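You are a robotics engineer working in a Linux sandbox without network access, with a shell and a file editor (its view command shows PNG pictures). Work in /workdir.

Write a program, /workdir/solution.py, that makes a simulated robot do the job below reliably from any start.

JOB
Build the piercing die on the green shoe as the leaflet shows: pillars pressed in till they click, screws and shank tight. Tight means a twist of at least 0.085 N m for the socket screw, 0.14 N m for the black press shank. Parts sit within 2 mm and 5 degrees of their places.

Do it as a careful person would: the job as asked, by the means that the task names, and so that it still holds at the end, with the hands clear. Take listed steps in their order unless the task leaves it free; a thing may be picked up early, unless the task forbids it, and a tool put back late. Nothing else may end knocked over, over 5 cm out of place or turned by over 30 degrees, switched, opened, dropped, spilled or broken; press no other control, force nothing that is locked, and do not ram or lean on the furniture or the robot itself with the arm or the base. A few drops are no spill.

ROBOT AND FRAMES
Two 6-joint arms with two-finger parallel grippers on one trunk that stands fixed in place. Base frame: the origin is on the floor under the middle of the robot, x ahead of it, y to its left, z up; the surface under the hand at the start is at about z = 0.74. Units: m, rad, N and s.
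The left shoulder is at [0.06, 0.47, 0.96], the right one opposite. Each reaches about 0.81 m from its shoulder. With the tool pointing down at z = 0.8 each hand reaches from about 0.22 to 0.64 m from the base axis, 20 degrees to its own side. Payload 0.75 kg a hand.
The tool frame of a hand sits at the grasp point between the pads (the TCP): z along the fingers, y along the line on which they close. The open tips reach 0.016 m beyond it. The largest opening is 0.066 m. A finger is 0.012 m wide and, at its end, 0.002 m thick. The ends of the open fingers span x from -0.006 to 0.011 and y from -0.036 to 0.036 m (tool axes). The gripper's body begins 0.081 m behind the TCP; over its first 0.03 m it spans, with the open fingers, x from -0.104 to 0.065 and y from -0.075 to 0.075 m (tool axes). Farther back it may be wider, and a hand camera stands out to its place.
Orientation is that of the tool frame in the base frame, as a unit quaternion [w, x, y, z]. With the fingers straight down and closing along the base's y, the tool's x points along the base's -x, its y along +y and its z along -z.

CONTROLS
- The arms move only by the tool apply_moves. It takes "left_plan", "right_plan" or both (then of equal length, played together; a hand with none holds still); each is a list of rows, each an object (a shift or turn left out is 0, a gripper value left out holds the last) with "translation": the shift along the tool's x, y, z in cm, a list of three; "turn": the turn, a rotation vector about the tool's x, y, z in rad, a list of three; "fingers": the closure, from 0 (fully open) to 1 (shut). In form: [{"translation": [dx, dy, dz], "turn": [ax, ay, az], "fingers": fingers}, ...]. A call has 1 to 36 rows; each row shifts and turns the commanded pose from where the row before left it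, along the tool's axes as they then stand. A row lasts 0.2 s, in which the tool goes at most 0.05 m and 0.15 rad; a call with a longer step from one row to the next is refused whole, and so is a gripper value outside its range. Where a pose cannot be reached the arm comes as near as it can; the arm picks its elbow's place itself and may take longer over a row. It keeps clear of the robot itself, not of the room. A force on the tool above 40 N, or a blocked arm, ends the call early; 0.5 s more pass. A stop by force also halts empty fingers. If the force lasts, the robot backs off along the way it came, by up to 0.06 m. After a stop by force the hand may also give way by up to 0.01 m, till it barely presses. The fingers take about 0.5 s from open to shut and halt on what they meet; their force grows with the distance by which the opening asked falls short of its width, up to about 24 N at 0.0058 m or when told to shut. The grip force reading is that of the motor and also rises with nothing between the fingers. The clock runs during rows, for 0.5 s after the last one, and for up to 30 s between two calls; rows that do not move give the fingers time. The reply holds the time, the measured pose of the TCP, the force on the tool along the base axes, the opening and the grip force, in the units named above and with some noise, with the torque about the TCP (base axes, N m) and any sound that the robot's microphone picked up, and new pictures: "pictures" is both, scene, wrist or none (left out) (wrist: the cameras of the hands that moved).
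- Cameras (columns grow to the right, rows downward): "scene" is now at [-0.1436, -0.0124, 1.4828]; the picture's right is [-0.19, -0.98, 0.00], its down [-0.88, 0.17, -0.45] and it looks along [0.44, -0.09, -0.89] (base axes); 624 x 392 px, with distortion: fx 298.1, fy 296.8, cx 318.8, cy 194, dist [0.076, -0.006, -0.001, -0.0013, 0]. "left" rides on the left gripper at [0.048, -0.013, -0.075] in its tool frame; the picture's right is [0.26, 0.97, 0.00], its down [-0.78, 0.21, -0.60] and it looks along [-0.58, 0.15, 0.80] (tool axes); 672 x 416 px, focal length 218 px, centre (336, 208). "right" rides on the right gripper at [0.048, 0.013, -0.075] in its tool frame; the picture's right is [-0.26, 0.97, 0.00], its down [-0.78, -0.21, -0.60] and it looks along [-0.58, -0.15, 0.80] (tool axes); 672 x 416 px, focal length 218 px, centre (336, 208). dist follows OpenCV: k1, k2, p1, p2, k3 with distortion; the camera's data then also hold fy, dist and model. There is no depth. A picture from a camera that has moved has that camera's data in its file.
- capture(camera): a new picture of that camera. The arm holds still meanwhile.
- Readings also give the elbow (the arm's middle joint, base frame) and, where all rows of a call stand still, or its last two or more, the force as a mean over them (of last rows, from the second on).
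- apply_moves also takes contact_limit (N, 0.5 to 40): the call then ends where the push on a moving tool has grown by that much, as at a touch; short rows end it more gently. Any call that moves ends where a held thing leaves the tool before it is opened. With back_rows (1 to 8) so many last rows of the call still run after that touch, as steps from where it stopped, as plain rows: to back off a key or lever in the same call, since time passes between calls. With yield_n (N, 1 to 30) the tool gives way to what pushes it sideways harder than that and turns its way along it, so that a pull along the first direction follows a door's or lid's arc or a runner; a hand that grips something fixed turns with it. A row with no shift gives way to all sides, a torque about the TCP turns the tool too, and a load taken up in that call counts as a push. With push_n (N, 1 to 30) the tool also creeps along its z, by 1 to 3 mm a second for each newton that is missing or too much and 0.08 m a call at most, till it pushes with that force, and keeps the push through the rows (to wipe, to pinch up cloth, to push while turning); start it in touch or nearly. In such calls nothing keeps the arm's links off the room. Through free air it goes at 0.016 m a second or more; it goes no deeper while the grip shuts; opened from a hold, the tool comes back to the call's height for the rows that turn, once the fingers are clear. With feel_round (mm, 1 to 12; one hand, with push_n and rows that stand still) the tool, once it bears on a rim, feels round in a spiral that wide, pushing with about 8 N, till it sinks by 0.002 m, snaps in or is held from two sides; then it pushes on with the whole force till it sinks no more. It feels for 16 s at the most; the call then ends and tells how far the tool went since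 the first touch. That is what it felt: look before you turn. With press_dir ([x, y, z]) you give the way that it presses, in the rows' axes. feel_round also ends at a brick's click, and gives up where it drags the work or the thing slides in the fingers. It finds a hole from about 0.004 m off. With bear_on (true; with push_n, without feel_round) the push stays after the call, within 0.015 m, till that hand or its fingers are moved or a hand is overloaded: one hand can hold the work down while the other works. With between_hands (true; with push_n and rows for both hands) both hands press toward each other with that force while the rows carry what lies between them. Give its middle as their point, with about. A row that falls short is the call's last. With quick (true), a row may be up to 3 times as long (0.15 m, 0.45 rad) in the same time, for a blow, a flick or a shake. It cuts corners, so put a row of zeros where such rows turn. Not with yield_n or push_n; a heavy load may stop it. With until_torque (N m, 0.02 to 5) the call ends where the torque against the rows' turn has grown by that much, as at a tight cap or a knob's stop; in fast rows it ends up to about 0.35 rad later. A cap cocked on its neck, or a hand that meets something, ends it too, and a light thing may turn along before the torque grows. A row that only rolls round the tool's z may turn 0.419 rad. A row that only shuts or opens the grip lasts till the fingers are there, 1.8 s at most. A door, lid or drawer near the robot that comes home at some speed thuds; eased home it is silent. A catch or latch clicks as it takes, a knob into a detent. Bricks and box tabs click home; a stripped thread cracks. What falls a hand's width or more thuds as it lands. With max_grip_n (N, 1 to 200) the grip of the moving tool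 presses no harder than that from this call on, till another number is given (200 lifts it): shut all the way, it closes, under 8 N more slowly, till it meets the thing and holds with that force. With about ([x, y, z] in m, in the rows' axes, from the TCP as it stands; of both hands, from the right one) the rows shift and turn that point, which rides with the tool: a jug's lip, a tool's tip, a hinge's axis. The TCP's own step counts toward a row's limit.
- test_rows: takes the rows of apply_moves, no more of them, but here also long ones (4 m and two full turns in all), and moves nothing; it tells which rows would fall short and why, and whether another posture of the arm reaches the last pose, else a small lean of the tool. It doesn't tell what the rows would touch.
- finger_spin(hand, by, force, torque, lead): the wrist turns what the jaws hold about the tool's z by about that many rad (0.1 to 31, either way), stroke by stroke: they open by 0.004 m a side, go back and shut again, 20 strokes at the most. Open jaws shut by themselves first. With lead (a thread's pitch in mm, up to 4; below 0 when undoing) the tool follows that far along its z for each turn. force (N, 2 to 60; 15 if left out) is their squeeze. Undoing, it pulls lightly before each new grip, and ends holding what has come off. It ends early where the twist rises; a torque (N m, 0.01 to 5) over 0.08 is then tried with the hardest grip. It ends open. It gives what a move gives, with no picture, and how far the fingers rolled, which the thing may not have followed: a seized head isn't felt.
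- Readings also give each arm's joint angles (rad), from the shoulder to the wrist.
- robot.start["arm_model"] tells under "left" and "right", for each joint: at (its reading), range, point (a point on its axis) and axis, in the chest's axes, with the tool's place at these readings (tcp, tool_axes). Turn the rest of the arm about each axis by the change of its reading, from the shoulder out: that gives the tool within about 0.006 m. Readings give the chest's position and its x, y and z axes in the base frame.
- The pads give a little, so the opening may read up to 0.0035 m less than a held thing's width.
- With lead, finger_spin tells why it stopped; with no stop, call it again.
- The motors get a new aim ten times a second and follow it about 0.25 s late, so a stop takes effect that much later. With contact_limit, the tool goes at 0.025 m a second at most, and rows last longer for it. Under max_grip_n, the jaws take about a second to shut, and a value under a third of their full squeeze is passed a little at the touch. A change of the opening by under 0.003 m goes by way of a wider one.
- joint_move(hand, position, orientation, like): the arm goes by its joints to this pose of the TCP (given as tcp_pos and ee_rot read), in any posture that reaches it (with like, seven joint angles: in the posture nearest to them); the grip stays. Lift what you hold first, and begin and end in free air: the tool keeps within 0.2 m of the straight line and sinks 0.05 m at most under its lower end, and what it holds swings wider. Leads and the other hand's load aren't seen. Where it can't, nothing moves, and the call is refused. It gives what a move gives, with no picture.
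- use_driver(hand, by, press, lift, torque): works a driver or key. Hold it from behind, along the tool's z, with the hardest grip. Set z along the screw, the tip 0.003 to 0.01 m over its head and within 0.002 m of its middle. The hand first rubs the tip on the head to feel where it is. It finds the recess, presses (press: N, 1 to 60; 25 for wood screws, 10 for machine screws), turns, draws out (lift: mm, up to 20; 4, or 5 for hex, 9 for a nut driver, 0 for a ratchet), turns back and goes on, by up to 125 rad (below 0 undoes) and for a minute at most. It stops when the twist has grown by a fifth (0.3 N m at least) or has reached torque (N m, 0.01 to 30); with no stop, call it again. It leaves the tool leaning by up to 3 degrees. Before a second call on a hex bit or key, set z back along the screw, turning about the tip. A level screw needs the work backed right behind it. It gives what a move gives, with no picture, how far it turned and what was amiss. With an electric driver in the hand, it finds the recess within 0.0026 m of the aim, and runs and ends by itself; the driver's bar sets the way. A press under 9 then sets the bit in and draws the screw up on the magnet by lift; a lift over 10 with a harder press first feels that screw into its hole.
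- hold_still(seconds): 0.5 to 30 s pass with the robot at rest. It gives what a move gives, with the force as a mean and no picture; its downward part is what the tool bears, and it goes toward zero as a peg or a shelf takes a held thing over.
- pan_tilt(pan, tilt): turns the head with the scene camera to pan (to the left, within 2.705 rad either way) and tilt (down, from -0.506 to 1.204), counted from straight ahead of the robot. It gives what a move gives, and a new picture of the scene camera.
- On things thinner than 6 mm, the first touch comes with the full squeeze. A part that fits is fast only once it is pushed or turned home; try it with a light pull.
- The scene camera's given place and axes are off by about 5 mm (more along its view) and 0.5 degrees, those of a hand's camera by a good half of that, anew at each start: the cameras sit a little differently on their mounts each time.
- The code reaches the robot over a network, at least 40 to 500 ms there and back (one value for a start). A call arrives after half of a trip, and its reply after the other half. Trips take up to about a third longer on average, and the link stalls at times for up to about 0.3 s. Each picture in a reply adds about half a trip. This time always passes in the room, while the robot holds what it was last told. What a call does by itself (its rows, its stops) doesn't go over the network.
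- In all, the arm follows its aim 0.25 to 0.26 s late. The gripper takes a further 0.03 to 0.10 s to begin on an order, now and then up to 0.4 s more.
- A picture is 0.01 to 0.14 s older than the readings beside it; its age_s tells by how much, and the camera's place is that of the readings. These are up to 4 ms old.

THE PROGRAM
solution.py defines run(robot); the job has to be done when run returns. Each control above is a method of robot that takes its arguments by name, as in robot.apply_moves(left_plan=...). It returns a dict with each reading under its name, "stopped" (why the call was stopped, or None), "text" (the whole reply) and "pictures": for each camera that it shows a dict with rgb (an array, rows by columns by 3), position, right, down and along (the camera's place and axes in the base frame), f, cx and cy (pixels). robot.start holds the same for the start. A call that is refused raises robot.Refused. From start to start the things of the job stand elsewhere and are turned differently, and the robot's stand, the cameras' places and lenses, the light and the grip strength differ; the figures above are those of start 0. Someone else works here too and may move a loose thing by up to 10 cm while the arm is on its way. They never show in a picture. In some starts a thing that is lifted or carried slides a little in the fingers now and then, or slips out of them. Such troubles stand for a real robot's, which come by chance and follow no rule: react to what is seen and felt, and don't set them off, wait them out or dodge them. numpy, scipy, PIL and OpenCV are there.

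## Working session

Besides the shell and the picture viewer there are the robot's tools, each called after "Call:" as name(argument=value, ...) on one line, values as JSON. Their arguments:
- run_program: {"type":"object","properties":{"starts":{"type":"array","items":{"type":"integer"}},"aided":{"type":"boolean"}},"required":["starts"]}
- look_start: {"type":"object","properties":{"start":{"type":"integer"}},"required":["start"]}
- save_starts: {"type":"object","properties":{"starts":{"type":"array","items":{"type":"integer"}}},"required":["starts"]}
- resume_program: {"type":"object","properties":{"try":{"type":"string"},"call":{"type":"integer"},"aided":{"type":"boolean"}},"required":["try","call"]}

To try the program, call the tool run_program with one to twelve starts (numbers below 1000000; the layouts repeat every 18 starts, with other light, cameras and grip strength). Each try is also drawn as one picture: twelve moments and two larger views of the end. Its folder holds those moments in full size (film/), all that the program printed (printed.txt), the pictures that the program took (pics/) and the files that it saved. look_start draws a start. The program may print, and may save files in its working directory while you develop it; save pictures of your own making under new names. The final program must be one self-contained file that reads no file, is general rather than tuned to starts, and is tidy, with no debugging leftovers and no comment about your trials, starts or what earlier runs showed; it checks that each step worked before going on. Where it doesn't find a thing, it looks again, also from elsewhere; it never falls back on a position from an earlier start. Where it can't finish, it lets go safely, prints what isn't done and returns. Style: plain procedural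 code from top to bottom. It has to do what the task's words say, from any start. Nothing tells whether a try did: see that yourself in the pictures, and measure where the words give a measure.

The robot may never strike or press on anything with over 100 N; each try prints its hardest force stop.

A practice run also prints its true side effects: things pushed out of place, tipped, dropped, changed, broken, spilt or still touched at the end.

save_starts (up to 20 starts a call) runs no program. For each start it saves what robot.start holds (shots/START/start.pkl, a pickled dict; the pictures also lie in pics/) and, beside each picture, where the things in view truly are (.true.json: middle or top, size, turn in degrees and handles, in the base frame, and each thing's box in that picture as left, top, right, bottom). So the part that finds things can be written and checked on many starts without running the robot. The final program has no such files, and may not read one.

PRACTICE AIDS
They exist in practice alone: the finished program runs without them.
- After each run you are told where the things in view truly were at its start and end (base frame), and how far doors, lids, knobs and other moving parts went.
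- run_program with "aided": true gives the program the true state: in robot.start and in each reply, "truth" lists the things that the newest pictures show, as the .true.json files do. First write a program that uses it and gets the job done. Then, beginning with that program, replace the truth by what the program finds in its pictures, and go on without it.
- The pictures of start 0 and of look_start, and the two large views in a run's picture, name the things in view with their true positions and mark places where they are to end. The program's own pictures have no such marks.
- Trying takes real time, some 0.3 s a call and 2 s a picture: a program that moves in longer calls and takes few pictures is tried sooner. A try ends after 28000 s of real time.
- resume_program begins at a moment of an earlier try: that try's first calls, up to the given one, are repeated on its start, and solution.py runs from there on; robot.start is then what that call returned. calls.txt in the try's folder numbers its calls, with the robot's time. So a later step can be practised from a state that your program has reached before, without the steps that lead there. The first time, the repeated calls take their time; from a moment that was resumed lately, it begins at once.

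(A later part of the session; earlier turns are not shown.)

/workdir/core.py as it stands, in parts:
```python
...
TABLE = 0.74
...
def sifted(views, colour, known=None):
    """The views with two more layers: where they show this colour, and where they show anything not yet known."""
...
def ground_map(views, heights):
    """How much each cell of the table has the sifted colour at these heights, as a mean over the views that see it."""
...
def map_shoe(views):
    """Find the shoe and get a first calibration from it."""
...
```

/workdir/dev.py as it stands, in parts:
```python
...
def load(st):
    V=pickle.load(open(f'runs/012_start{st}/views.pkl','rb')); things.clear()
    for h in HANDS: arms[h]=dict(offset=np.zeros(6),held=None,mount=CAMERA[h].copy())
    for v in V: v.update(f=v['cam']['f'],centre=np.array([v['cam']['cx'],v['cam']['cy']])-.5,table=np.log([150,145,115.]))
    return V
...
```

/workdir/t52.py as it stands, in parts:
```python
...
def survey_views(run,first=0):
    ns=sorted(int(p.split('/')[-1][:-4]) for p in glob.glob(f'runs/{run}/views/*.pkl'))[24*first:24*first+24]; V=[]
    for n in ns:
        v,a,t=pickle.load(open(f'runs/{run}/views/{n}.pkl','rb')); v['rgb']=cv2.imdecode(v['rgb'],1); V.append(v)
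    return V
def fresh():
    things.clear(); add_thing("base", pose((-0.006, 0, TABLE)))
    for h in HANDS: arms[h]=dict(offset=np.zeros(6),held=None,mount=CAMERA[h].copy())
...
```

View /workdir/runs/041_start145/film.png

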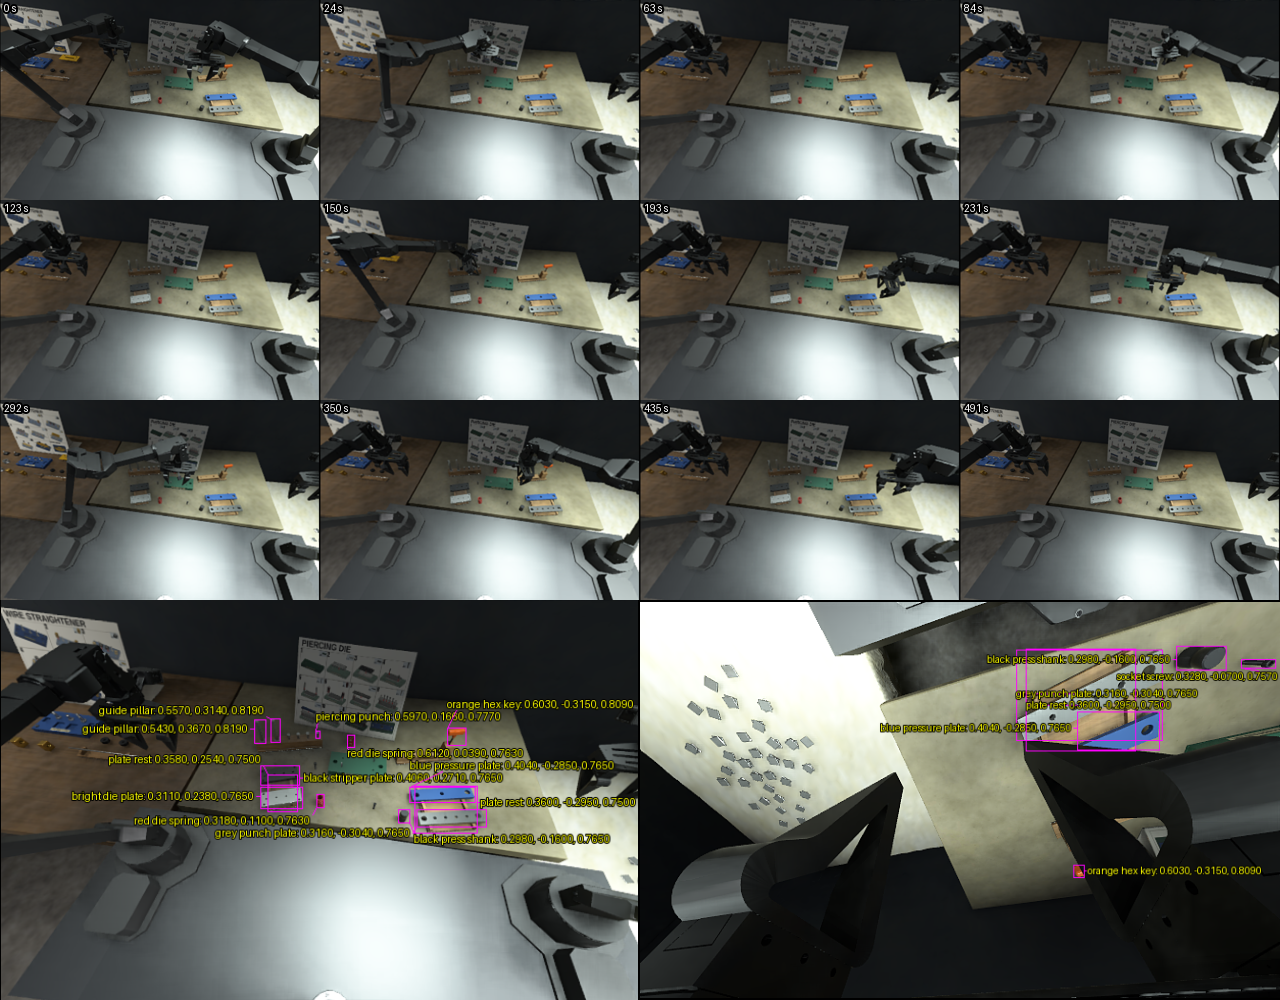

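```bash
cd /workdir && cat dev.py | head -40; cat > t55.py <<'EOF'
"""ground maps in colour and the white map"""
from t52 import *
rows=[]
for run in sys.argv[1:]:
    V=survey_views(run); fresh(); map_shoe(V)
    S=sifted(V,'white'); w=ground_map(S,[TABLE+.002])
    rgb=np.dstack([ground_map([dict(v,layers=cv2.merge([(v['rgb'][...,c]*(v['layers'][...,1]>0)).astype(np.uint8),v['layers'][...,1]])) for v in S],[TABLE+.002]) for c in (2,1,0)])
    st=ground_map(sifted(V,'steel'),[TABLE+.002])
    rows.append(np.hstack([rgb*255*1.3,np.dstack([w]*3)*255,np.dstack([st]*3)*255]))
cv2.imwrite('v/a.png',np.vstack(rows).clip(0,255).astype(np.uint8))
EOF
python t55.py 041_start145 041_start163 041_start127
```

```text
import pickle,json,time,sys
import core as C
from core import *
np.set_printoptions(precision=2,suppress=True,linewidth=200)
STARTS=[0,1,2,4,5,6,7,8,10,12,13,16]
def load(st):
    V=pickle.load(open(f'runs/012_start{st}/views.pkl','rb')); things.clear()
    for h in HANDS: arms[h]=dict(offset=np.zeros(6),held=None,mount=CAMERA[h].copy())
    for v in V: v.update(f=v['cam']['f'],centre=np.array([v['cam']['cx'],v['cam']['cy']])-.5,table=np.log([150,145,115.]))
    return V
def overlay(v,names=None,scale=1):
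    im=cv2.resize(v['rgb'][...,::-1],None,fx=scale,fy=scale,interpolation=cv2.INTER_CUBIC); cam=camera_of(v); fr=free_pixels(v)
    for n,t in things.items():
        if names and n not in names: continue
        for p in visible_edges(v,t,inv(cam)@t['T'],fr)[0]: cv2.circle(im,tuple((((p+.5)*scale-.5)*8).astype(int)),4*(scale>1),(0,0,255) if t['colour']!='red' else (255,255,0),-1,shift=3)
    return im
def grid(ims,n):
    ims=ims+[ims[0]*0]*(-len(ims)%n); return np.vstack([np.hstack(ims[i:i+n]) for i in range(0,len(ims),n)])
```

View /workdir/v/a.png

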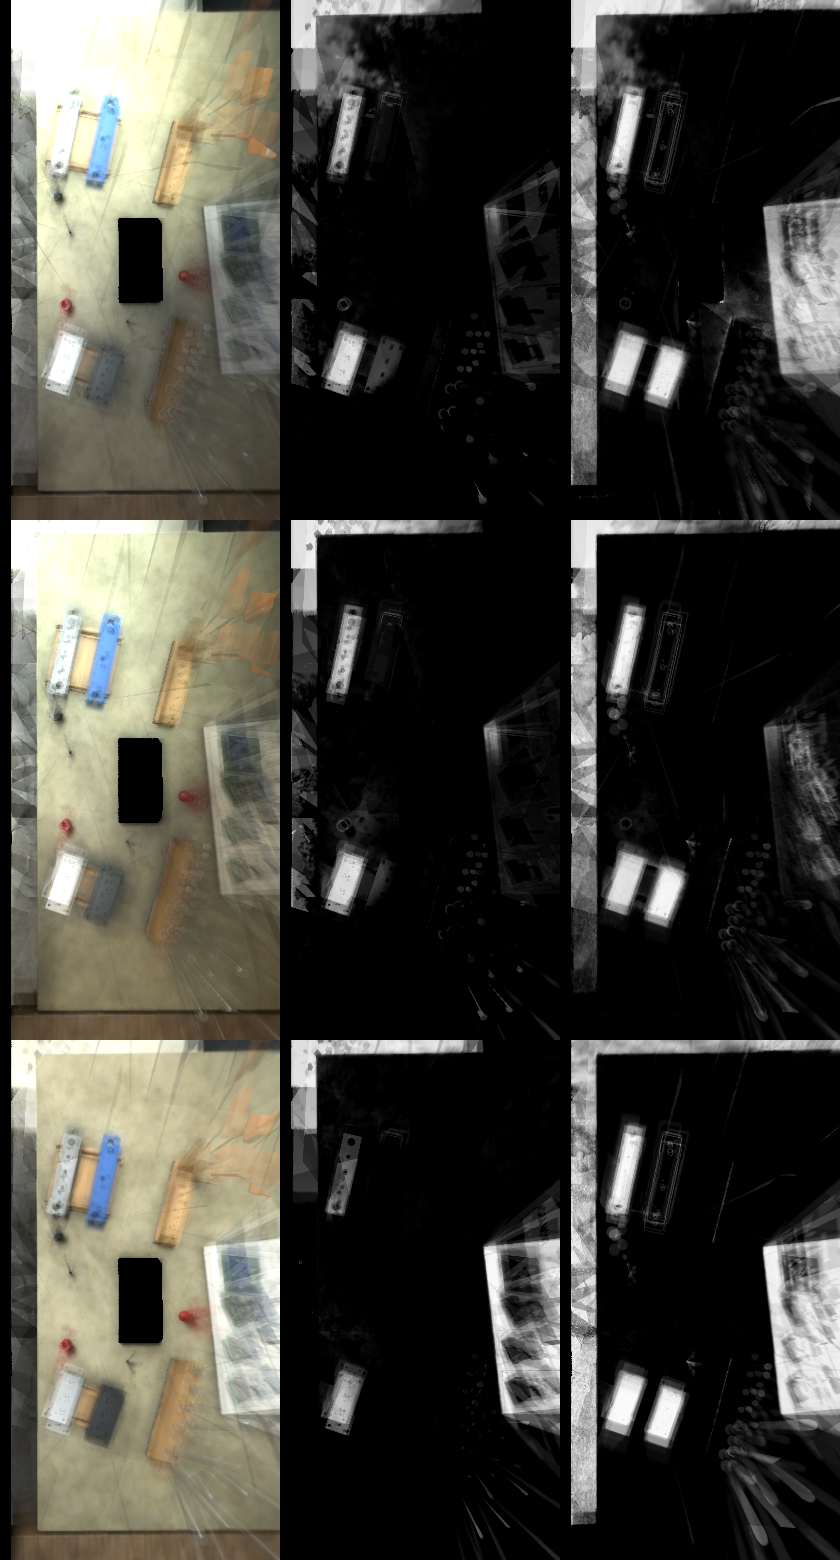

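```bash
cd /workdir && cat src/c_parts.py; grep -n "white\|leaflet" src/*.py; python - <<'EOF'
import json,glob
for k in range(18):
    for p in glob.glob(f'/workdir/shots/{k}/pics/*.true.json'):
        j=json.load(open(p)); L=j if isinstance(j,list) else j['things']
        x=[x for x in L if x['name']=='leaflet' and abs(x['centre'][1])<.4]
        if x: print(k,x[0]); break
EOF
ls -d runs/*/views | wc -l; nproc
```

```text
# ---------------------------------------------------------------- the parts

def slab(size, colour, holes=(), mass=0.0):
    """A flat thing: its size and holes (x, y, radius) in mm; the origin is under its middle."""
    size = np.array(size) * MM
    corners = np.array([(x, y, z) for x in (-0.5, 0.5) for y in (-0.5, 0.5) for z in (0, 1)]) * size
    return dict(size=size, holes=np.reshape(holes, (-1, 3)) * MM, hull=corners, colour=colour, mass=mass)


def turned(sections, colour, mass=0.0, tip=0.0):
    """A round thing: its sections (radius, from, to) in mm above its foot; lying, its head end is tip degrees up."""
    sections = np.array(sections) * MM
    radius, length = sections[:, 0].max(), sections[:, 2].max()
    hull = [(r * np.cos(a), r * np.sin(a), z) for r, *ends in sections for z in ends for a in np.arange(8) * np.pi / 4]
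    return dict(sections=sections, size=np.array([2 * radius, 2 * radius, length]), hull=np.array(hull),
                colour=colour, mass=mass, tip=tip * DEG)


def drilled(places, radius):
    return [(x, y, radius) for x, y in places]


PILLAR_HOLES = [(-83, 0), (83, 0)]
PUNCH_HOLES = [(-49.5, 0), (-16.5, 0), (16.5, 0), (49.5, 0)]
SCREW_HOLES = [(-57, 21), (57, -21)]
DOWELS = [(-57, -21), (57, 21)]
KINDS = {
    "shoe": slab((208, 96, 22), "green", drilled(PILLAR_HOLES, 8) + drilled(SCREW_HOLES, 2.9)),
    "die plate": slab((132, 56, 11), "steel", drilled(SCREW_HOLES + DOWELS, 3.2) + drilled(PUNCH_HOLES, 2.7), 0.6),
    "stripper": slab((132, 56, 10), "dark", drilled(SCREW_HOLES + DOWELS, 3.2) + drilled(PUNCH_HOLES, 2.9), 0.55),
    "punch plate": slab((198, 42, 10), "steel", drilled(PILLAR_HOLES, 8.45) + drilled(PUNCH_HOLES, 4.45), 0.6),
    "blue plate": slab((198, 42, 10), "blue", drilled(PILLAR_HOLES, 8.4) + [(0, 0, 6)], 0.6),
    "screw": turned([(2.2, 0, 0.8), (2.9, 0.8, 28), (5, 28, 33.7)], "dark", 0.01, 4),
    "pillar": turned([(8, 0, 105), (12, 16.5, 20.5), (6.3, 105, 110)], "steel", 0.17, -2.6),
    "spring": turned([(13, 0, 46)], "red", 0.04),
    "punch": turned([(1.8, 0, 1), (2.5, 1, 21), (4, 21, 44), (6.3, 44, 54)], "steel", 0.02, 5),
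    "shank": turned([(6, 0, 9.5), (12.5, 9.5, 49.5)], "dark", 0.14),
    "dowel": turned([(3, 0, 22)], "steel"),
    "rack": slab((250, 34, 40), "wood"),
    "short rest": slab((92, 160, 20), "wood"),
    "long rest": slab((148, 160, 20), "wood"),
    "block": slab((150, 36, 26), "wood", [(-55, 0, 3.3), (-15, 0, 3.3), (40, 0, 6.3)]),
    "post": slab((33, 33, 60), "wood"),
    "key": turned([(3, 0, 22), (7, 22, 34)], "dark"),
    "handle": slab((62, 25, 26), "orange"),
    "leaflet": slab((430, 20, 300), "white"),
    "base": slab((360, 1400, 150), None),
}


def kind_of(name):
    return name.rstrip(" 1234")


def add_thing(name, T):
    things[name] = dict(KINDS[kind_of(name)], T=T)


def seat_at(x, y, z):
    return pose(np.array([x, y, z]) * MM)


def join_die(name, seat):
    """From now on this thing moves with the shoe."""
    things[name].update(seat=seat, T=things["shoe"]["T"] @ seat)


def die():
    """The shoe and all that sits on it, as one thing."""
    return dict(T=things["shoe"]["T"], members=[thing for thing in things.values() if "seat" in thing])


def on_die(T):
    """A pose given on the die, in the base frame."""
    return things["shoe"]["T"] @ T


def move_die(T):
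    level = about_z(heading(T), (*T[:2, 3], TABLE))
    for thing in die()["members"]:
        thing["T"] = level @ thing["seat"]


def centre_of(thing):
    return carry(thing["T"], (0, 0, thing["size"][2] / 2))


def lying(thing, middle, yaw):
    """The pose of a round thing that lies on the table with its head toward yaw."""
    T = about_z(yaw, (*middle, 0)) @ about_y(np.pi / 2 - thing["tip"]) @ pose((0, 0, -thing["size"][2] / 2))
    return raised(T, TABLE - carry(T, thing["hull"])[:, 2].min())


def distance(thing, points):
    """About how far points are from a thing's surface; below 0 inside it."""
    p = carry(inv(thing["T"]), points)
    if "sections" not in thing:
        return (abs(p - thing["size"] * [0, 0, 0.5]) - thing["size"] / 2).max(-1)
    out, z = np.hypot(p[..., 0], p[..., 1]), p[..., 2]
    gaps = [np.maximum(out - radius, np.maximum(low - z, z - high)) for radius, low, high in thing["sections"]]
    return np.min(gaps, 0)


src/a_head.py:1:"""Build the piercing die on the green shoe, in the order of its leaflet."""
src/c_parts.py:46:    "leaflet": slab((430, 20, 300), "white"),
src/d_see.py:64:    if colour == "white":
src/e_map.py:86:        known = [thing for name, thing in things.items() if name != "leaflet" or colour == "steel"]
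src/e_map.py:150:    """Whether a point lies on the table, and not behind the leaflet."""
src/e_map.py:151:    along, behind, _ = carry(inv(things["leaflet"]["T"]), (*point[:2], TABLE))
src/e_map.py:221:def leaflet_pose(views):
src/e_map.py:222:    """The leaflet leans back from the long near edge of the white patch behind the shoe."""
src/e_map.py:223:    white = (ground_map(sifted(views, "white"), [TABLE + 0.002]) > 0.6).astype(np.uint8)
src/e_map.py:225:    behind = np.zeros_like(white)
src/e_map.py:227:    contours = cv2.findContours(cv2.morphologyEx(white * behind, cv2.MORPH_OPEN, np.ones((9, 3))),
src/e_map.py:231:        raise Trouble("the leaflet was not seen")
src/e_map.py:263:    """Find the leaflet and the rim of the table."""
src/e_map.py:264:    add_thing("leaflet", leaflet_pose(views))
src/e_map.py:269:    rim[..., 0] = np.minimum(rim[..., 0], things["leaflet"]["T"][0, 3] + 0.08)
src/e_map.py:336:GREYS = ("steel", "dark", "white", None)
src/e_map.py:345:    hulls = [carry(thing["T"], thing["hull"]) for name, thing in things.items() if name not in ("leaflet", "base")]
src/e_map.py:349:    behind = carry(things["leaflet"]["T"], [(x, y, 0) for x in (-0.23, 0.23) for y in (-0.02, 0.3)])
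src/f_plan.py:91:    others = [other for key, other in things.items() if key not in (name, "handle", "leaflet")]
src/i_job.py:222:# The leaflet's steps: the kind of part, its seat on the shoe, and how far above that the fingers let go of it (mm).
69
2
```

```bash
cd /workdir && cat ev.sh seg.sh; grep -n "STATE\|tight\|not " runs/041_start161/out.txt | cut -c1-150
```

```text
for s in "$@"; do echo == $s; grep -E "DROP|found|not seen|no hand|did not|no longer|not go|lost|STATE end|Stopped|Not done|too far|not come|not get|is not seen|blocked|Error|built|too long|pop" runs/$s/out.txt | sed 's/true-belief/tb/' | cut -c1-135 | uniq; done
seg () 
{ 
    awk -v a=$2 -v b=$3 '($1+0>=a && $1+0<=b)||($1+0==0&&f){print} {f=($1+0>=a&&$1+0<=b)}' runs/$1/out.txt | sed 's/  */ /g; s/true-belief/tb/; s/\[ /[/g' | cut -c1-${4:-135}
}
13:  44  183  == STATE mapped
29:  67  238  == STATE step 0 die plate
55:  96  304  == STATE step 1 stripper
81: 121  364  == STATE step 2 screw
132: 192  541    tighten left screw 2 [0.4 0.  0.8] 210.0
151: 210  562     = tighten True
154: 211  565    tighten left screw 2 [0.4 0.  0.8] 210.0
158: 214  569     = tighten True
159: 217  573  == STATE step 3 screw
204: 271  708    tighten right screw 1 [ 0.3 -0.1  0.8] 210.0
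231: 297  739     = tighten False
234: 299  744    tighten right screw 1 [ 0.3 -0.1  0.8] 210.0
254: 318  767     = tighten True
257: 323  774    tighten right screw 1 [ 0.3 -0.1  0.8] 210.0
260: 324  775     = tighten False
268: 335  792    tighten right screw 1 [ 0.3 -0.1  0.8] 210.0
271: 336  794     = tighten False
279: 347  810    tighten right screw 1 [ 0.3 -0.1  0.8] 210.0
282: 348  812     = tighten False
290: 359  829    tighten right screw 1 [ 0.3 -0.1  0.8] 210.0
293: 360  831     = tighten False
295:screw 1 does not get tight
304:not seen: screw 1
313:not seen: screw 1
```

```bash
cd /workdir && . seg.sh; seg 041_start161 240 370 150; ls -d runs/*/views | tr '\n' ' ' | sed 's/runs\///g; s/\/views//g; s/_start/_/g'
```

```text
 240 627 = move [57.7 -21.5 27.6] tilt 1.0 F[1. 1. 3.] tz0.22 o9.1
 241 628 = move [57.5 -21.4 21.9] tilt 0.9 F[-2. -2. 7.] tz0.19 o9.1
 241 628 = feed 0.9
 245 634 fit die s0.74 n529 [-0.2 0.3 0. ] tb [-1.3 -3.4 11. ] z
 245 634 fit screw 1 s0.82 n36 [0.3 0.2 0.3 0.3 0. -0. ] tb [-1.7 -3.4 -0.2] z[0.761, 0.795] tilt 0 yaw -99.0
 245 634 = off_seat 0.3
 245 634 = off_seat 6.3
 245 634 screw_down screw 1 [57. -21. 15.] 6.0
 248 642 fit die s0.82 n411 [0.6 -0.5 -0. ] tb [-1.9 -2.9 11. ] z
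 252 647 = centre_on 5.0 [56.3 -20.5 48.8] tilt 0.4 F[3. 3. 4.] tz0.03 o18.0
 253 651 roll 2.58 [56.6 -21.2 47.8] tilt 0.3 F[-1. -1. 1.] tz-0.02 o8.8 
 254 655 roll -2.59 [56.9 -21.5 47.3] tilt 0.2 F[-2. -4. 2.] tz-0.02 o17.8 
 254 655 = centre_on 4.2 [56.9 -21.5 47.3] tilt 0.2 F[-2. -4. 2.] tz-0.02 o17.8
 255 659 roll 2.58 [57.3 -21.4 46.5] tilt 0.0 F[3. 3. 5.] tz0.02 o8.7 
 256 664 roll -2.60 [57.4 -21.6 46.2] tilt 0.1 F[2. 3. 1.] tz0.03 o18.0 
 256 664 = centre_on 3.4 [57.4 -21.6 46.2] tilt 0.1 F[2. 3. 1.] tz0.03 o18.0
 257 668 roll 2.60 [56.7 -21.1 45.6] tilt 0.3 F[0. 0. -0.] tz-0.02 o8.6 
 258 672 roll -2.59 [56.9 -20.9 45.2] tilt 0.2 F[-3. -4. 1.] tz0.02 o17.6 
 258 672 = centre_on 2.5 [56.9 -20.9 45.2] tilt 0.2 F[-3. -4. 1.] tz0.02 o17.6
 259 676 roll 2.58 [57.1 -21.2 44.5] tilt 0.2 F[2. 3. 1.] tz-0.03 o8.8 
 260 680 roll -2.60 [58.1 -22.9 44.2] tilt 0.3 F[-3. -4. 1.] tz-0.01 o17.6 
 263 683 = centre_on 1.7 [57.6 -20.8 47.1] tilt 0.5 F[-6. -8. -0.] tz-0.01 o17.6
 264 687 roll 2.58 [57.1 -20.9 46.7] tilt 0.5 F[1. 2. 2.] tz0.07 o8.2 
 265 691 roll -2.60 [57. -20.3 46.7] tilt 0.4 F[-2. -1. -0.] tz-0.03 o18.6 
 265 691 = centre_on 0.9 [57. -20.3 46.7] tilt 0.4 F[-2. -1. -0.] tz-0.03 o18.6
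 266 695 roll 2.59 [56.8 -21.1 46.1] tilt 0.4 F[-0. -0. -0.] tz-0.05 o8.2 
 267 699 roll -2.60 [57.4 -20.2 46.3] tilt 0.5 F[-2. -2. 0.] tz-0.07 o18.5 
 268 700 = centre_on 0.1 [56.5 -20.4 45.5] tilt 0.1 F[4. 6. 1.] tz0.03 o18.5
 269 704 roll 2.02 [56.7 -21.6 44.3] tilt 0.2 F[-1. -1. -0.] tz0.09 o8.5 
 270 708 roll -2.60 [57.7 -21.2 44.5] tilt 0.3 F[-1. -2. 0.] tz0.04 o17.5 
 271 708 = centre_on [56.8 -21.6 44.9] tilt 0.4 F[-5. -7. -1.] tz0.04 o17.5
 271 708 tighten right screw 1 [0.3 -0.1 0.8] 210.0
 272 710 roll -2.60 [57.1 -21.2 45. ] tilt 0.3 F[0. -1. -0.] tz-0.04 o9.1
 273 711 roll -2.39 [57.2 -21.5 45.3] tilt 0.5 F[-6. -9. 0.] tz0.10 o9.0
 274 712 roll -2.19 [57.2 -21.5 45.3] tilt 0.7 F[1. -0. -0.] tz0.10 o9.0
 275 713 roll -1.98 [57.1 -21.6 45.3] tilt 0.7 F[3. 1. 0.] tz0.12 o8.4
 276 714 roll -1.77 [57.1 -21.7 45.3] tilt 0.8 F[3. 2. 0.] tz0.12 o8.4
 277 716 roll -1.56 [56.9 -21.7 45.2] tilt 0.9 F[2. 0. -0.] tz0.09 o8.4
 278 717 roll -1.35 [56.8 -21.7 45.2] tilt 1.0 F[-1. -4. 0.] tz0.11 o8.4
 279 718 roll -1.14 [56.6 -21.5 45.3] tilt 1.4 F[1. -2. -1.] tz0.10 o8.4
 280 719 roll -0.94 [56.6 -21.4 45.2] tilt 1.6 F[2. 0. 3.] tz0.11 o8.4
 281 720 roll -0.72 [56.4 -21.3 45.1] tilt 1.8 F[0. -2. 2.] tz-0.02 o8.4
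 282 721 roll -0.52 [56.3 -21.3 45.1] tilt 2.0 F[-3. -5. 2.] tz0.09 o8.4
 283 722 roll -0.30 [55.9 -20.9 45.2] tilt 2.1 F[1. -0. 4.] tz0.03 o8.4
 284 724 roll -0.09 [55.9 -20.5 45.1] tilt 2.0 F[2. 0. 4.] tz0.08 o8.3
 285 725 roll 0.13 [55.8 -20.2 45. ] tilt 2.0 F[-5. -8. 1.] tz0.03 o8.3
 286 726 roll 0.34 [55.9 -19.8 44.9] tilt 1.9 F[2. 2. 3.] tz0.10 o8.4
 287 727 roll 0.55 [56.1 -19.3 45. ] tilt 1.9 F[-6. -10. -0.] tz0.06 o8.4
 288 728 roll 0.75 [56.5 -18.4 44.9] tilt 1.6 F[-3. -5. 0.] tz0.08 o9.0
 289 730 roll 0.96 [57. -18.4 44.9] tilt 1.7 F[-3. -6. -0.] tz0.09 o9.1
 290 731 roll 1.18 [57.7 -17.9 45.2] tilt 1.8 F[3. 0. 1.] tz0.10 o9.0
 291 732 roll 1.38 [58.7 -17.7 45.1] tilt 1.8 F[3. -0. 2.] tz0.14 o8.4
 292 733 roll 1.59 [59.2 -18.1 44.9] tilt 1.9 F[-1. -2. 0.] tz0.14 o8.4
 293 734 roll 1.79 [59.2 -19.3 44.9] tilt 2.2 F[-0. -3. 0.] tz0.11 o8.9
 294 735 roll 2.00 [58.9 -20.1 45.1] tilt 2.4 F[-4. -6. 1.] tz0.11 o9.0
 295 736 roll 2.22 [58.3 -20.9 45. ] tilt 2.6 F[-6. -9. 0.] tz0.06 o8.9
 296 738 roll 2.43 [58.4 -21.1 45.1] tilt 2.6 F[-3. -4. -0.] tz0.00 o8.4
 297 739 roll 2.64 [58.6 -21.5 45.2] tilt 2.6 F[-4. -3. 0.] tz0.04 o8.4
 297 739 = tighten False
 298 744 roll -2.60 [58.9 -20.4 45.8] tilt 2.4 F[2. 3. 0.] tz-0.02 o18.7 
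 299 744 = centre_on [57. -21. 44.7] tilt 2.7 F[6. 8. 5.] tz0.05 o18.8
 299 744 tighten right screw 1 [0.3 -0.1 0.8] 210.0
 300 746 roll -2.60 [56.9 -20.9 45. ] tilt 2.8 F[-2. -3. 0.] tz-0.02 o8.7
 301 747 roll -2.39 [57.4 -21.4 44.9] tilt 2.9 F[7. 7. 2.] tz0.15 o8.7
 302 748 roll -2.19 [57.3 -22.2 44.7] tilt 3.0 F[6. 7. -0.] tz0.13 o8.8
 303 749 roll -1.97 [56.8 -23. 45. ] tilt 3.3 F[4. 4. -0.] tz-0.03 o8.7
 304 750 roll -1.76 [56.1 -24. 44.8] tilt 3.3 F[2. 5. 0.] tz0.12 o8.5
 305 752 roll -1.54 [55.8 -23.1 45. ] tilt 2.9 F[2. 4. 2.] tz0.03 o8.5
 306 753 roll -1.33 [56.1 -22.5 44.6] tilt 2.7 F[0. 1. 1.] tz0.15 o8.9
 307 754 roll -1.12 [56.2 -22.1 44.6] tilt 2.7 F[4. 4. 2.] tz0.10 o9.0
 308 755 roll -0.91 [55.3 -21.7 44.7] tilt 2.8 F[4. 5. 2.] tz0.06 o8.9
 309 756 roll -0.70 [54.6 -21.5 44.6] tilt 2.8 F[2. 4. 3.] tz0.13 o8.3
 310 758 roll -0.48 [55. -21. 44.5] tilt 2.8 F[3. 6. 2.] tz0.05 o8.3
 311 759 roll -0.27 [55.3 -20.5 44.5] tilt 2.7 F[-3. -1. 0.] tz0.03 o8.7
 312 760 roll -0.06 [55.2 -20.1 44.5] tilt 2.7 F[-2. -4. 2.] tz0.10 o9.0
 313 761 roll 0.15 [55.2 -19.5 44.7] tilt 2.7 F[1. 2. 2.] tz0.06 o8.9
 314 762 roll 0.36 [55.8 -19.2 44.5] tilt 2.6 F[1. 0. 0.] tz-0.01 o8.5
 315 763 roll 0.58 [56.2 -19.5 44.2] tilt 2.5 F[-1. -3. 0.] tz0.08 o8.4
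 316 764 roll 0.79 [56.4 -19. 44.2] tilt 2.4 F[1. 0. 5.] tz0.05 o8.7
 317 766 roll 1.00 [57. -18.2 44.5] tilt 2.4 F[-1. -4. 1.] tz0.07 o9.1
 318 767 roll 1.21 [58.1 -17.5 44.3] tilt 2.4 F[4. 3. 4.] tz0.16 o9.0
 318 767 = tighten True
 319 770 roll -2.37 [70.9 -11.6 42.5] tilt 1.9 F[2. -10. 3.] tz-0.11 o14.9 
 323 774 = centre_on [65.5 -16.8 42.4] tilt 9.0 F[-3. -13. 2.] tz0.06 o15.4
 323 774 tighten right screw 1 [0.3 -0.1 0.8] 210.0
 324 775 roll -2.36 [60.4 -17.1 44.1] tilt 9.2 F[-3. -3. 0.] tz-0.08 o0.1
 324 775 = holds NO 0.1
 324 775 = tighten False
 324 775 = holds NO 0.1
 330 785 fit die s0.57 n550 [-0.6 -3.1 -0.3] tb [-1.3 12.2 11. ] z
 332 788 = dip 3.9 [57. -21. 50.1] tilt 0.1 F[-0. 1. 19.] tz0.05 o17.5
 333 790 = dip 3.9 [57. -20.9 50.2] tilt 0.2 F[-1. 1. 15.] tz0.03 o17.4
 334 791 = dip 4.0 [56.9 -20.9 50.1] tilt 0.2 F[1. 2. 17.] tz0.09 o17.3
 335 792 = dip 3.9 [57. -20.9 50.1] tilt 0.2 F[-0. 1. 16.] tz0.02 o17.7
 335 792 = centre_on [57. -20.9 50.1] tilt 0.2 F[-0. 1. 16.] tz0.02 o17.7
 335 792 tighten right screw 1 [0.3 -0.1 0.8] 210.0
 336 794 roll -2.57 [58.6 -21.8 44.5] tilt 0.3 F[-0. 1. 3.] tz-0.06 o0.0
 336 794 = holds NO 0.0
 336 794 = tighten False
 336 794 = holds NO 0.0
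 342 803 fit die s0.50 n416 [0. 1.4 0.1] tb [-1.3 10.8 11. ] z
 344 806 = dip 4.0 [57.8 -21.4 50.2] tilt 0.2 F[-2. -5. 14.] tz-0.03 o17.5
 345 808 = dip 4.0 [57.8 -21.4 50.2] tilt 0.2 F[-2. -4. 14.] tz-0.05 o17.6
 346 809 = dip 4.0 [57.7 -21.4 50.2] tilt 0.2 F[-5. -9. 14.] tz-0.02 o17.5
 347 810 = dip 4.0 [57.6 -21.3 50.2] tilt 0.2 F[-1. -3. 16.] tz0.00 o17.1
 347 810 = centre_on [57.6 -21.3 50.2] tilt 0.2 F[-1. -3. 16.] tz0.00 o17.1
 347 810 tighten right screw 1 [0.3 -0.1 0.8] 210.0
 348 812 roll -2.56 [59.3 -24.9 42.6] tilt 0.8 F[-7. -8. 1.] tz-0.05 o0.2
 348 812 = holds NO 0.2
 348 812 = tighten False
 348 812 = holds NO 0.2
 354 821 fit die s0.55 n490 [0.2 1.8 -0.2] tb [-1.5 11. 11. ] z
 356 825 = dip 4.0 [55.2 -20. 50.1] tilt 0.5 F[-9. -12. 12.] tz0.00 o17.5
 357 826 = dip 3.9 [55.2 -20. 50.1] tilt 0.4 F[-8. -12. 12.] tz0.00 o17.5
 358 828 = dip 3.9 [55.5 -20. 50.1] tilt 0.3 F[-6. -10. 13.] tz0.01 o17.1
 359 829 = dip 3.9 [55.5 -20. 50.1] tilt 0.3 F[-3. -6. 13.] tz-0.02 o17.2
 359 829 = centre_on [55.5 -20. 50.1] tilt 0.3 F[-3. -6. 13.] tz-0.02 o17.2
 359 829 tighten right screw 1 [0.3 -0.1 0.8] 210.0
 360 831 roll -2.56 [56.1 -23.5 44.2] tilt 0.5 F[-6. -8. 1.] tz-0.04 o0.0
 360 831 = holds NO 0.0
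 360 831 = tighten False
 360 831 = holds NO 0.0
screw 1 does not get tight
 363 836 look_for screw 1 0
 363 836 survey 0
030_13 030_7 031_36 031_37 031_39 031_41 031_43 031_44 031_45 031_46 031_49 031_50 031_52 031_58 033_54 033_55 033_59 033_62 033_66 033_70 034_0 034_12 034_2 034_55 034_70 034_75 034_77 034_78 034_79 034_81 034_82 034_85 035_100 035_101 035_104 035_105 035_107 035_90 035_91 035_93 035_94 035_96 035_97 035_99 037_110 037_111 037_112 037_114 037_116 037_117 037_118 037_119 037_120 037_121 037_122 037_124 039_122 041_127 041_141 041_142 041_144 041_145 041_148 041_149 041_155 041_159 041_160 041_161 041_163 
```

```bash
cd /workdir && cat > t56.py <<'EOF'
"""tighten statistics and die-fit score against error"""
import glob,re,sys,numpy as np
D=[]
for p in sorted(glob.glob('runs/%s_start*/out.txt'%sys.argv[1])):
    L=open(p).read().split('\n'); out=[]; cur=None; fits=[]
    for l in L:
        m=re.search(r' tighten (left|right) (\w+)',l)
        if m: cur=[m[2][:2],[]]
        m=re.search(r'roll.*tz(\S+) o(\S+)',l)
        if m and cur: cur[1].append(float(m[1]))
        m=re.search(r'= tighten (\w)',l)
        if m: out.append('%s%d%s%.2f'%(cur[0],len(cur[1]),m[1],max(cur[1][-3:]))); cur=None
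        m=re.search(r'^ *(\d+).*fit die (.*?) \[.*true-belief \[ *(\S+) +(\S+)',l)
        if m: fits.append((int(m[1]),m[2],float(m[3]),float(m[4])))
    if len(sys.argv)>2: print(p[5:-8].replace('_start','_'),' '.join(o for o in out if o[:2]=='sc').replace('sc',''))
    if fits:
        med=np.median([f[2:] for f in fits],0)
        for n,s,x,y in fits: D.append((float(s.split()[0][1:]),int(s.split()[1][1:]),np.hypot(x-med[0],y-med[1]),p[5:-8],n,s))
s=np.array([d[:3] for d in D]); print(len(s),np.percentile(s[:,0],[0.5,1,2,5,10,25,50]))
for d in D:
    if d[2]>4 or d[0]<.55: print(d[3],d[4],d[5],'%.1f'%d[2])
EOF
python t56.py '0[34][1457]' x; cat src/b_arm.py
```

```text
031_36 
031_37 
031_39 9F-0.01 9F0.02 4T0.22 10F0.03 9F0.06 5T0.15
# ---------------------------------------------------------------- the arms

SHOULDER = {hand: np.array([0.06, 0.47 * SIDE[hand], 0.96]) for hand in HANDS}
UPPER_ARM = np.array([0.05955, 0, 0.3])
FOREARM, HAND_LENGTH = 0.3, 0.1997
REACH = 0.589
JOINT_LOW = np.array([-2.9, -1.7, 0.1, -2.2, 0.18, -2.99])
JOINT_HIGH = np.array([2.9, 1.215, 3.0, 2.2, 2.1, 2.99])
PACE = np.array([0.075, 0.05, 0.06, 0.13, 0.13, 0.14])
OPEN = 0.066
EASY_LIFT = 11.0    # the moment that a shoulder raises with ease, in N m; it stalls at some 11.6


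def forward(hand, q):
    """The tool's pose at joint angles q, and its Jacobian."""
    s = -SIDE[hand]
    base = about_z(s * q[0], SHOULDER[hand])
    upper = base @ about_y(q[1])
    fore = upper @ about_y(q[2], UPPER_ARM)
    roll = fore @ about_z(s * q[3], (0, 0, FOREARM))
    bend = roll @ about_y(q[4])
    tool = bend @ about_z(s * q[5], (0, 0, HAND_LENGTH))
    axes = np.array([s * base[:3, 2], upper[:3, 1], fore[:3, 1], s * roll[:3, 2], bend[:3, 1], s * tool[:3, 2]])
    levers = tool[:3, 3] - np.array([link[:3, 3] for link in (base, upper, fore, roll, bend, tool)])
    return tool, np.vstack([np.cross(axes, levers).T, axes.T])


def wrist_of(hand, T):
    return T[:3, 3] - HAND_LENGTH * T[:3, 2] - SHOULDER[hand]


def bearing(hand, point):
    return np.arctan2(point[1] - SHOULDER[hand][1], point[0] - SHOULDER[hand][0])


def inverse(hand, T):
    """The joint readings at which the tool truly is at T, or as near as the arm reaches."""
    s, wrist = -SIDE[hand], wrist_of(hand, T)
    upper, kink = np.linalg.norm(UPPER_ARM), np.arctan2(UPPER_ARM[0], UPPER_ARM[2])
    far = min(np.linalg.norm(wrist), REACH + 0.004)
    elbow = np.arccos(np.clip((far ** 2 - upper ** 2 - FOREARM ** 2) / (2 * upper * FOREARM), -1, 1))
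    swing = np.arctan2(wrist[1], wrist[0])
    lift = (np.arctan2(np.hypot(*wrist[:2]), wrist[2]) - kink
            - np.arctan2(FOREARM * np.sin(elbow), upper + FOREARM * np.cos(elbow)))
    M = (about_z(swing) @ about_y(lift + elbow + kink))[:3, :3].T @ T[:3, :3]
    return np.array([s * swing, lift, elbow + kink, s * np.arctan2(M[1, 2], M[0, 2]),
                     np.arccos(np.clip(M[2, 2], -1, 1)), s * np.arctan2(M[2, 1], -M[2, 0])]) - arms[hand]["offset"]


def strain(hand, T):
    """How awkward a pose is for an arm; infinite where it cannot take it."""
    far = np.linalg.norm(wrist_of(hand, T))
    if far > REACH:
        return np.inf
    q = inverse(hand, T)
    if (q < JOINT_LOW).any() or (q > JOINT_HIGH).any():
        return np.inf
    beyond = np.maximum([(far - 0.55) / 0.03, (q[1] - 1.1) / 0.08, (0.7 - q[4]) / 0.25], 0)
    return beyond @ beyond + 0.3 * (q[3] / min(q[4], 1)) ** 2 + 0.1 * q[5] ** 2


def tool_now(hand):
    return forward(hand, arms[hand]["q"] + arms[hand]["offset"])[0]


def take_readings(reply):
    """Keep a reply's readings; the fine TCP reading sharpens the coarse joint angles."""
    for hand in HANDS:
        q = np.delete(reply[hand + "_joint angles"], 2)
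        T, J = forward(hand, q)
        J = J[:3]
        q += J.T @ np.linalg.solve(J @ J.T + 0.004 * np.eye(3), reply[hand + "_tcp_pos"] - T[:3, 3])
        arms[hand].update(q=q, opening=reply[hand + "_opening"])
        if arms[hand]["held"]:
            things[arms[hand]["held"]]["T"] = tool_now(hand) @ arms[hand]["grip"]


def moments(hand, q, mass):
    """The moments on the shoulder of the arm's own weight and of a mass in its hand."""
    T = forward(hand, q)[0]
    return (2.3 * np.sin(q[1] + 0.2) + 11.4 * np.hypot(*wrist_of(hand, T)[:2]),
            mass * 9.81 * np.hypot(*(T[:2, 3] - SHOULDER[hand][:2])))


def friction_band(hand, q):
    """Middle and half width of the band by which each joint trails its command."""
    held = arms[hand]["held"]
    weight, load = moments(hand, q, things[held]["mass"] if held else 0.0)
    middle = np.array([0, -3.6 * weight - 5.2 * load, -3.0 - 2.3 * load, 0, -1.0, 0])
    half = np.array([2.8, 9.5 + 1.5 * weight + 2.0 * load, 7.0, 2.8, 3.8, 3.2])
    return middle * 1e-3, half * 1e-3


def rows_between(A, B):
    """The rows for apply_moves that take the commanded pose from A to B."""
    step = twist(inv(A) @ B)
    if abs(step[:5]).max() < 1e-6 and abs(step[5]) < 0.419:
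        return [{"turn": [0, 0, float(step[5])]}]
    count = int(max(np.linalg.norm(step[:3]) / 0.048, np.linalg.norm(step[3:]) / 0.145)) + 1
    shifts = [pose(turn=-step[3:] * k / count)[:3, :3] @ step[:3] * 100 / count for k in range(count)]
    return [{"translation": shift.tolist(), "turn": (step[3:] / count).tolist()} for shift in shifts]


def commands_for(hand, path, relax, rub):
    """Joint commands that lead each joint by its friction band, so that the readings follow the path."""
    arm = arms[hand]
    middle, half = friction_band(hand, arm["q"])
    lead = np.clip((arm["lag"] - middle) / half, -1, 1)
    last, run, commands = arm["q"].copy(), np.zeros(6), []
    for q in path:
        step = np.where(abs(q - last) > 0.0006, q - last, 0)
        run = np.where(step * run < 0, step, run + step)
        lead = np.where(step != 0, np.sign(step), lead)
        last += step
        middle, half = friction_band(hand, q)
        commands.append(q + middle + lead * half + np.sign(step) * rub * np.array([0, 0, 0, 8, 5, 10]) * 1e-3)
    if relax:
        commands += [commands[-1], path[-1] + middle]
    return commands, run, middle + (not relax) * lead * half


def follow(paths, relax=False, touching=False, rub=0.0, fingers=None, **options):
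    """Move one or both arms along paths of joint readings. Returns the last reply."""
    plans, ends = {}, {}
    for hand, path in paths.items():
        commands, run, lag = commands_for(hand, path, relax, rub)
        poses = [forward(hand, q)[0] for q in [arms[hand]["q"] + arms[hand]["lag"]] + commands]
        plans[hand] = [row for A, B in zip(poses, poses[1:]) for row in rows_between(A, B)]
        ends[hand] = commands[-1], run, lag
        if fingers is not None:
            plans[hand].insert(0, {"fingers": float(np.clip(1 - fingers / OPEN, 0, 1))})
    count = max(len(plan) for plan in plans.values())
    before = {hand: arms[hand]["q"] + arms[hand]["lag"] for hand in HANDS}
    for first in range(0, count, 36):
        rows = {hand + "_plan": (plan + [{}] * count)[first:min(first + 36, count)] for hand, plan in plans.items()}
        reply = link["robot"].apply_moves(**rows, **options)
        reply["cut"] = bool(reply["stopped"]) or "out of reach" in reply["text"]
        if reply["cut"]:
            break
    take_readings(reply)
    for hand, arm in arms.items():
        heard = re.findall(r"\b(snap|click|pop)", reply["text"])
        if heard and arm["held"] and kind_of(arm["held"]) == "pillar":
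            things[arm["held"]]["clicked"] = heard[-1] != "pop"
        if hand not in paths:
            arm["lag"] = before[hand] - arm["q"]
        elif reply["cut"]:
            arm["lag"] = friction_band(hand, arm["q"])[0]
        else:
            command, run, lag = ends[hand]
            arm["lag"] = command - arm["q"]
            if not touching:
                arm["lag"] += np.clip(abs(run) / 0.05, 0, 0.8) * np.clip(lag - arm["lag"], -0.015, 0.015)
    for arm in arms.values():
        if arm["held"] and arm["opening"] < 0.003:
            name, arm["held"] = arm["held"], None
            raise Missing(name + " slipped out of the fingers")
    return reply


def paced(postures, pace=1.0):
    """Rows along a line of postures that start and end gently, so that no joint falls behind the others."""
    way = np.r_[0, np.cumsum((abs(np.diff(postures, axis=0)) / PACE).max(1) + 1e-9)] / pace
    count = max(1, int(np.ceil(way[-1] + 3 if way[-1] > 4 else 4 * np.sqrt(way[-1]) - 1)))
    steps = np.minimum(np.minimum(np.arange(count) + 1, count - np.arange(count)), 4)
    at = np.cumsum(steps) / steps.sum() * way[-1]
    return list(np.transpose([np.interp(at, way, joint) for joint in np.transpose(postures)]))


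def straight(hand, A, B, pace=1.0):
    """Joint readings along the straight line from tool pose A to tool pose B."""
    d = twist(inv(A) @ B)
    return paced([inverse(hand, A @ nudge(d * share)) for share in np.linspace(0, 1, 9)], pace)


def move(hand, T, pace=0.6, **options):
    return follow({hand: straight(hand, tool_now(hand), T, pace)}, **options)


def reset_command(hand, T):
    """Go to T by the joints, after which the arm's command is known exactly. Returns whether the robot did so."""
    q = inverse(hand, T)
    q += friction_band(hand, q)[0]
    command = forward(hand, q)[0]
    x, y, z, w = Rotation.from_matrix(command[:3, :3]).as_quat()
    try:
        take_readings(link["robot"].joint_move(hand=hand, position=command[:3, 3].tolist(), orientation=[w, x, y, z],
                                               like=np.insert(q, 2, 0).tolist()))
    except link["robot"].Refused:
        return False
    arms[hand]["lag"] = q - arms[hand]["q"]
    return True

Traceback (most recent call last):
  File "/workdir/t56.py", line 18, in <module>
    for n,s,x,y in fits: D.append((float(s.split()[0][1:]),int(s.split()[1][1:]),np.hypot(x-med[0],y-med[1]),p[5:-8],n,s))
                                   ~~~~~^^^^^^^^^^^^^^^^^^
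ValueError: could not convert string to float: 'late'
```

```bash
cd /workdir && sed -i 's/fit die (\.\*?)/fit die (s0.*?)/' t56.py && python t56.py '0[34][457]' x; python t56.py 041 x
```

```text
034_0 17T0.18 25T0.22
034_12 12T0.23 22T0.16
034_2 16T0.21 12T0.19
034_55 13T0.16 12T0.20
034_70 18T0.19 26T0.20
034_75 
034_77 14T0.27
034_78 21T0.16 18T0.26
034_79 16T0.18 12T0.17
034_81 11T0.22 13T0.30
034_82 17T0.16 17T0.17
034_85 
035_100 20T0.17 3T0.18 11T0.17 3T0.19
035_101 16T0.23 3T0.24 17T0.24 3T0.30
035_104 11T0.27 4T0.27 14T0.21 3T0.22
035_105 
035_107 25F0.11 26F0.03 8T0.19 3T0.26 17T0.18 3T0.25
035_90 17T0.21 4T0.24 15T0.17 9T0.21
035_91 13T0.20 3T0.24 12T0.29 4T0.21
035_93 16T0.17 4T0.22 22T0.18 3T0.19
035_94 
035_96 11T0.18 9T0.21 12T0.27 5T0.21
035_97 17T0.17 2T0.22 13T0.17 14T0.19
035_99 
037_110 23T0.22 2T0.17 14T0.21 4T0.23
037_111 15T0.23 5T0.19 13T0.24 4T0.33
037_112 14T0.16 4T0.22 22T0.39 4T0.33
037_114 16T0.24 3F0.15 2T0.20 12T0.24 14T0.19
037_116 14T0.22 3T0.20 17T0.18 4F0.29 2T0.27
037_117 17T0.18 4T0.22 22T0.21 4T0.17
037_118 21T0.19 3T0.22 17T0.26 3T0.30
037_119 18T0.18 3T0.21 17T0.18 4T0.19
037_120 12T0.21 3T0.32 14T0.20 2T0.17
037_121 17T0.17 4T0.23 11T0.23 4T0.32
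037_122 26F0.15 11T0.17 3T0.18 18T0.19 3T0.17
037_124 14T0.22 3T0.27 26F0.14 7T0.21 8T0.19
1133 [0.5262 0.6032 0.6364 0.68   0.71   0.77   0.83  ]
035_start100 706 s0.86 n42 5.3
035_start100 718 s0.99 n32 6.2
035_start105 220 s0.95 n17 14.6
035_start105 254 s0.99 n38 16.7
035_start90 656 s0.99 n43 7.7
035_start90 667 s0.95 n43 15.1
035_start90 679 s0.84 n35 17.0
035_start90 691 s0.81 n36 17.1
035_start90 703 s0.78 n35 17.2
035_start90 713 s0.83 n35 17.2
035_start90 745 s0.96 n33 7.3
035_start99 73 s0.84 n274 16.6
035_start99 79 s0.94 n256 17.2
035_start99 94 s0.86 n347 16.2
035_start99 94 s0.91 n319 17.1
035_start99 168 s0.93 n43 16.0
035_start99 178 s0.92 n206 16.3
035_start99 279 s0.45 n170 s0.35 n196 0.3
035_start99 345 s0.48 n121 s0.34 n93 8.5
035_start99 362 s0.98 n32 14.8
035_start99 379 s0.94 n45 22.6
035_start99 391 s0.32 n59 s0.13 n45 22.6
035_start99 403 s0.26 n95 s0.54 n103 22.6
035_start99 414 s0.08 n45 s0.22 n71 22.6
035_start99 427 s0.16 n233 s0.43 n234 22.6
041_127 13T0.22 5F0.23 4T0.19 13T0.28 4T0.20
041_141 17T0.19 3T0.22 14T0.30 4T0.23
041_142 14T0.17 8T0.17 16T0.18 3T0.23
041_144 20T0.16 3T0.19 15T0.16 4T0.17
041_145 
041_148 14T0.20 4T0.24 22T0.24 3T0.28
041_149 14T0.20 4T0.25 13T0.20 3T0.26
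041_155 17T0.22 8T0.17 15T0.27 4T0.29
041_159 17T0.22 3T0.26 14T0.26 4T0.25
041_160 13T0.21 4T0.16 16T0.16 3T0.26
041_161 18T0.18 3T0.16 26F0.06 19T0.16 1F-0.08 1F-0.06 1F-0.05 1F-0.04
041_163 
372 [0.55   0.5913 0.63   0.67   0.701  0.77   0.81  ]
041_start161 330 s0.57 n550 15.3
041_start161 342 s0.50 n416 13.9
041_start161 354 s0.55 n490 14.1
```

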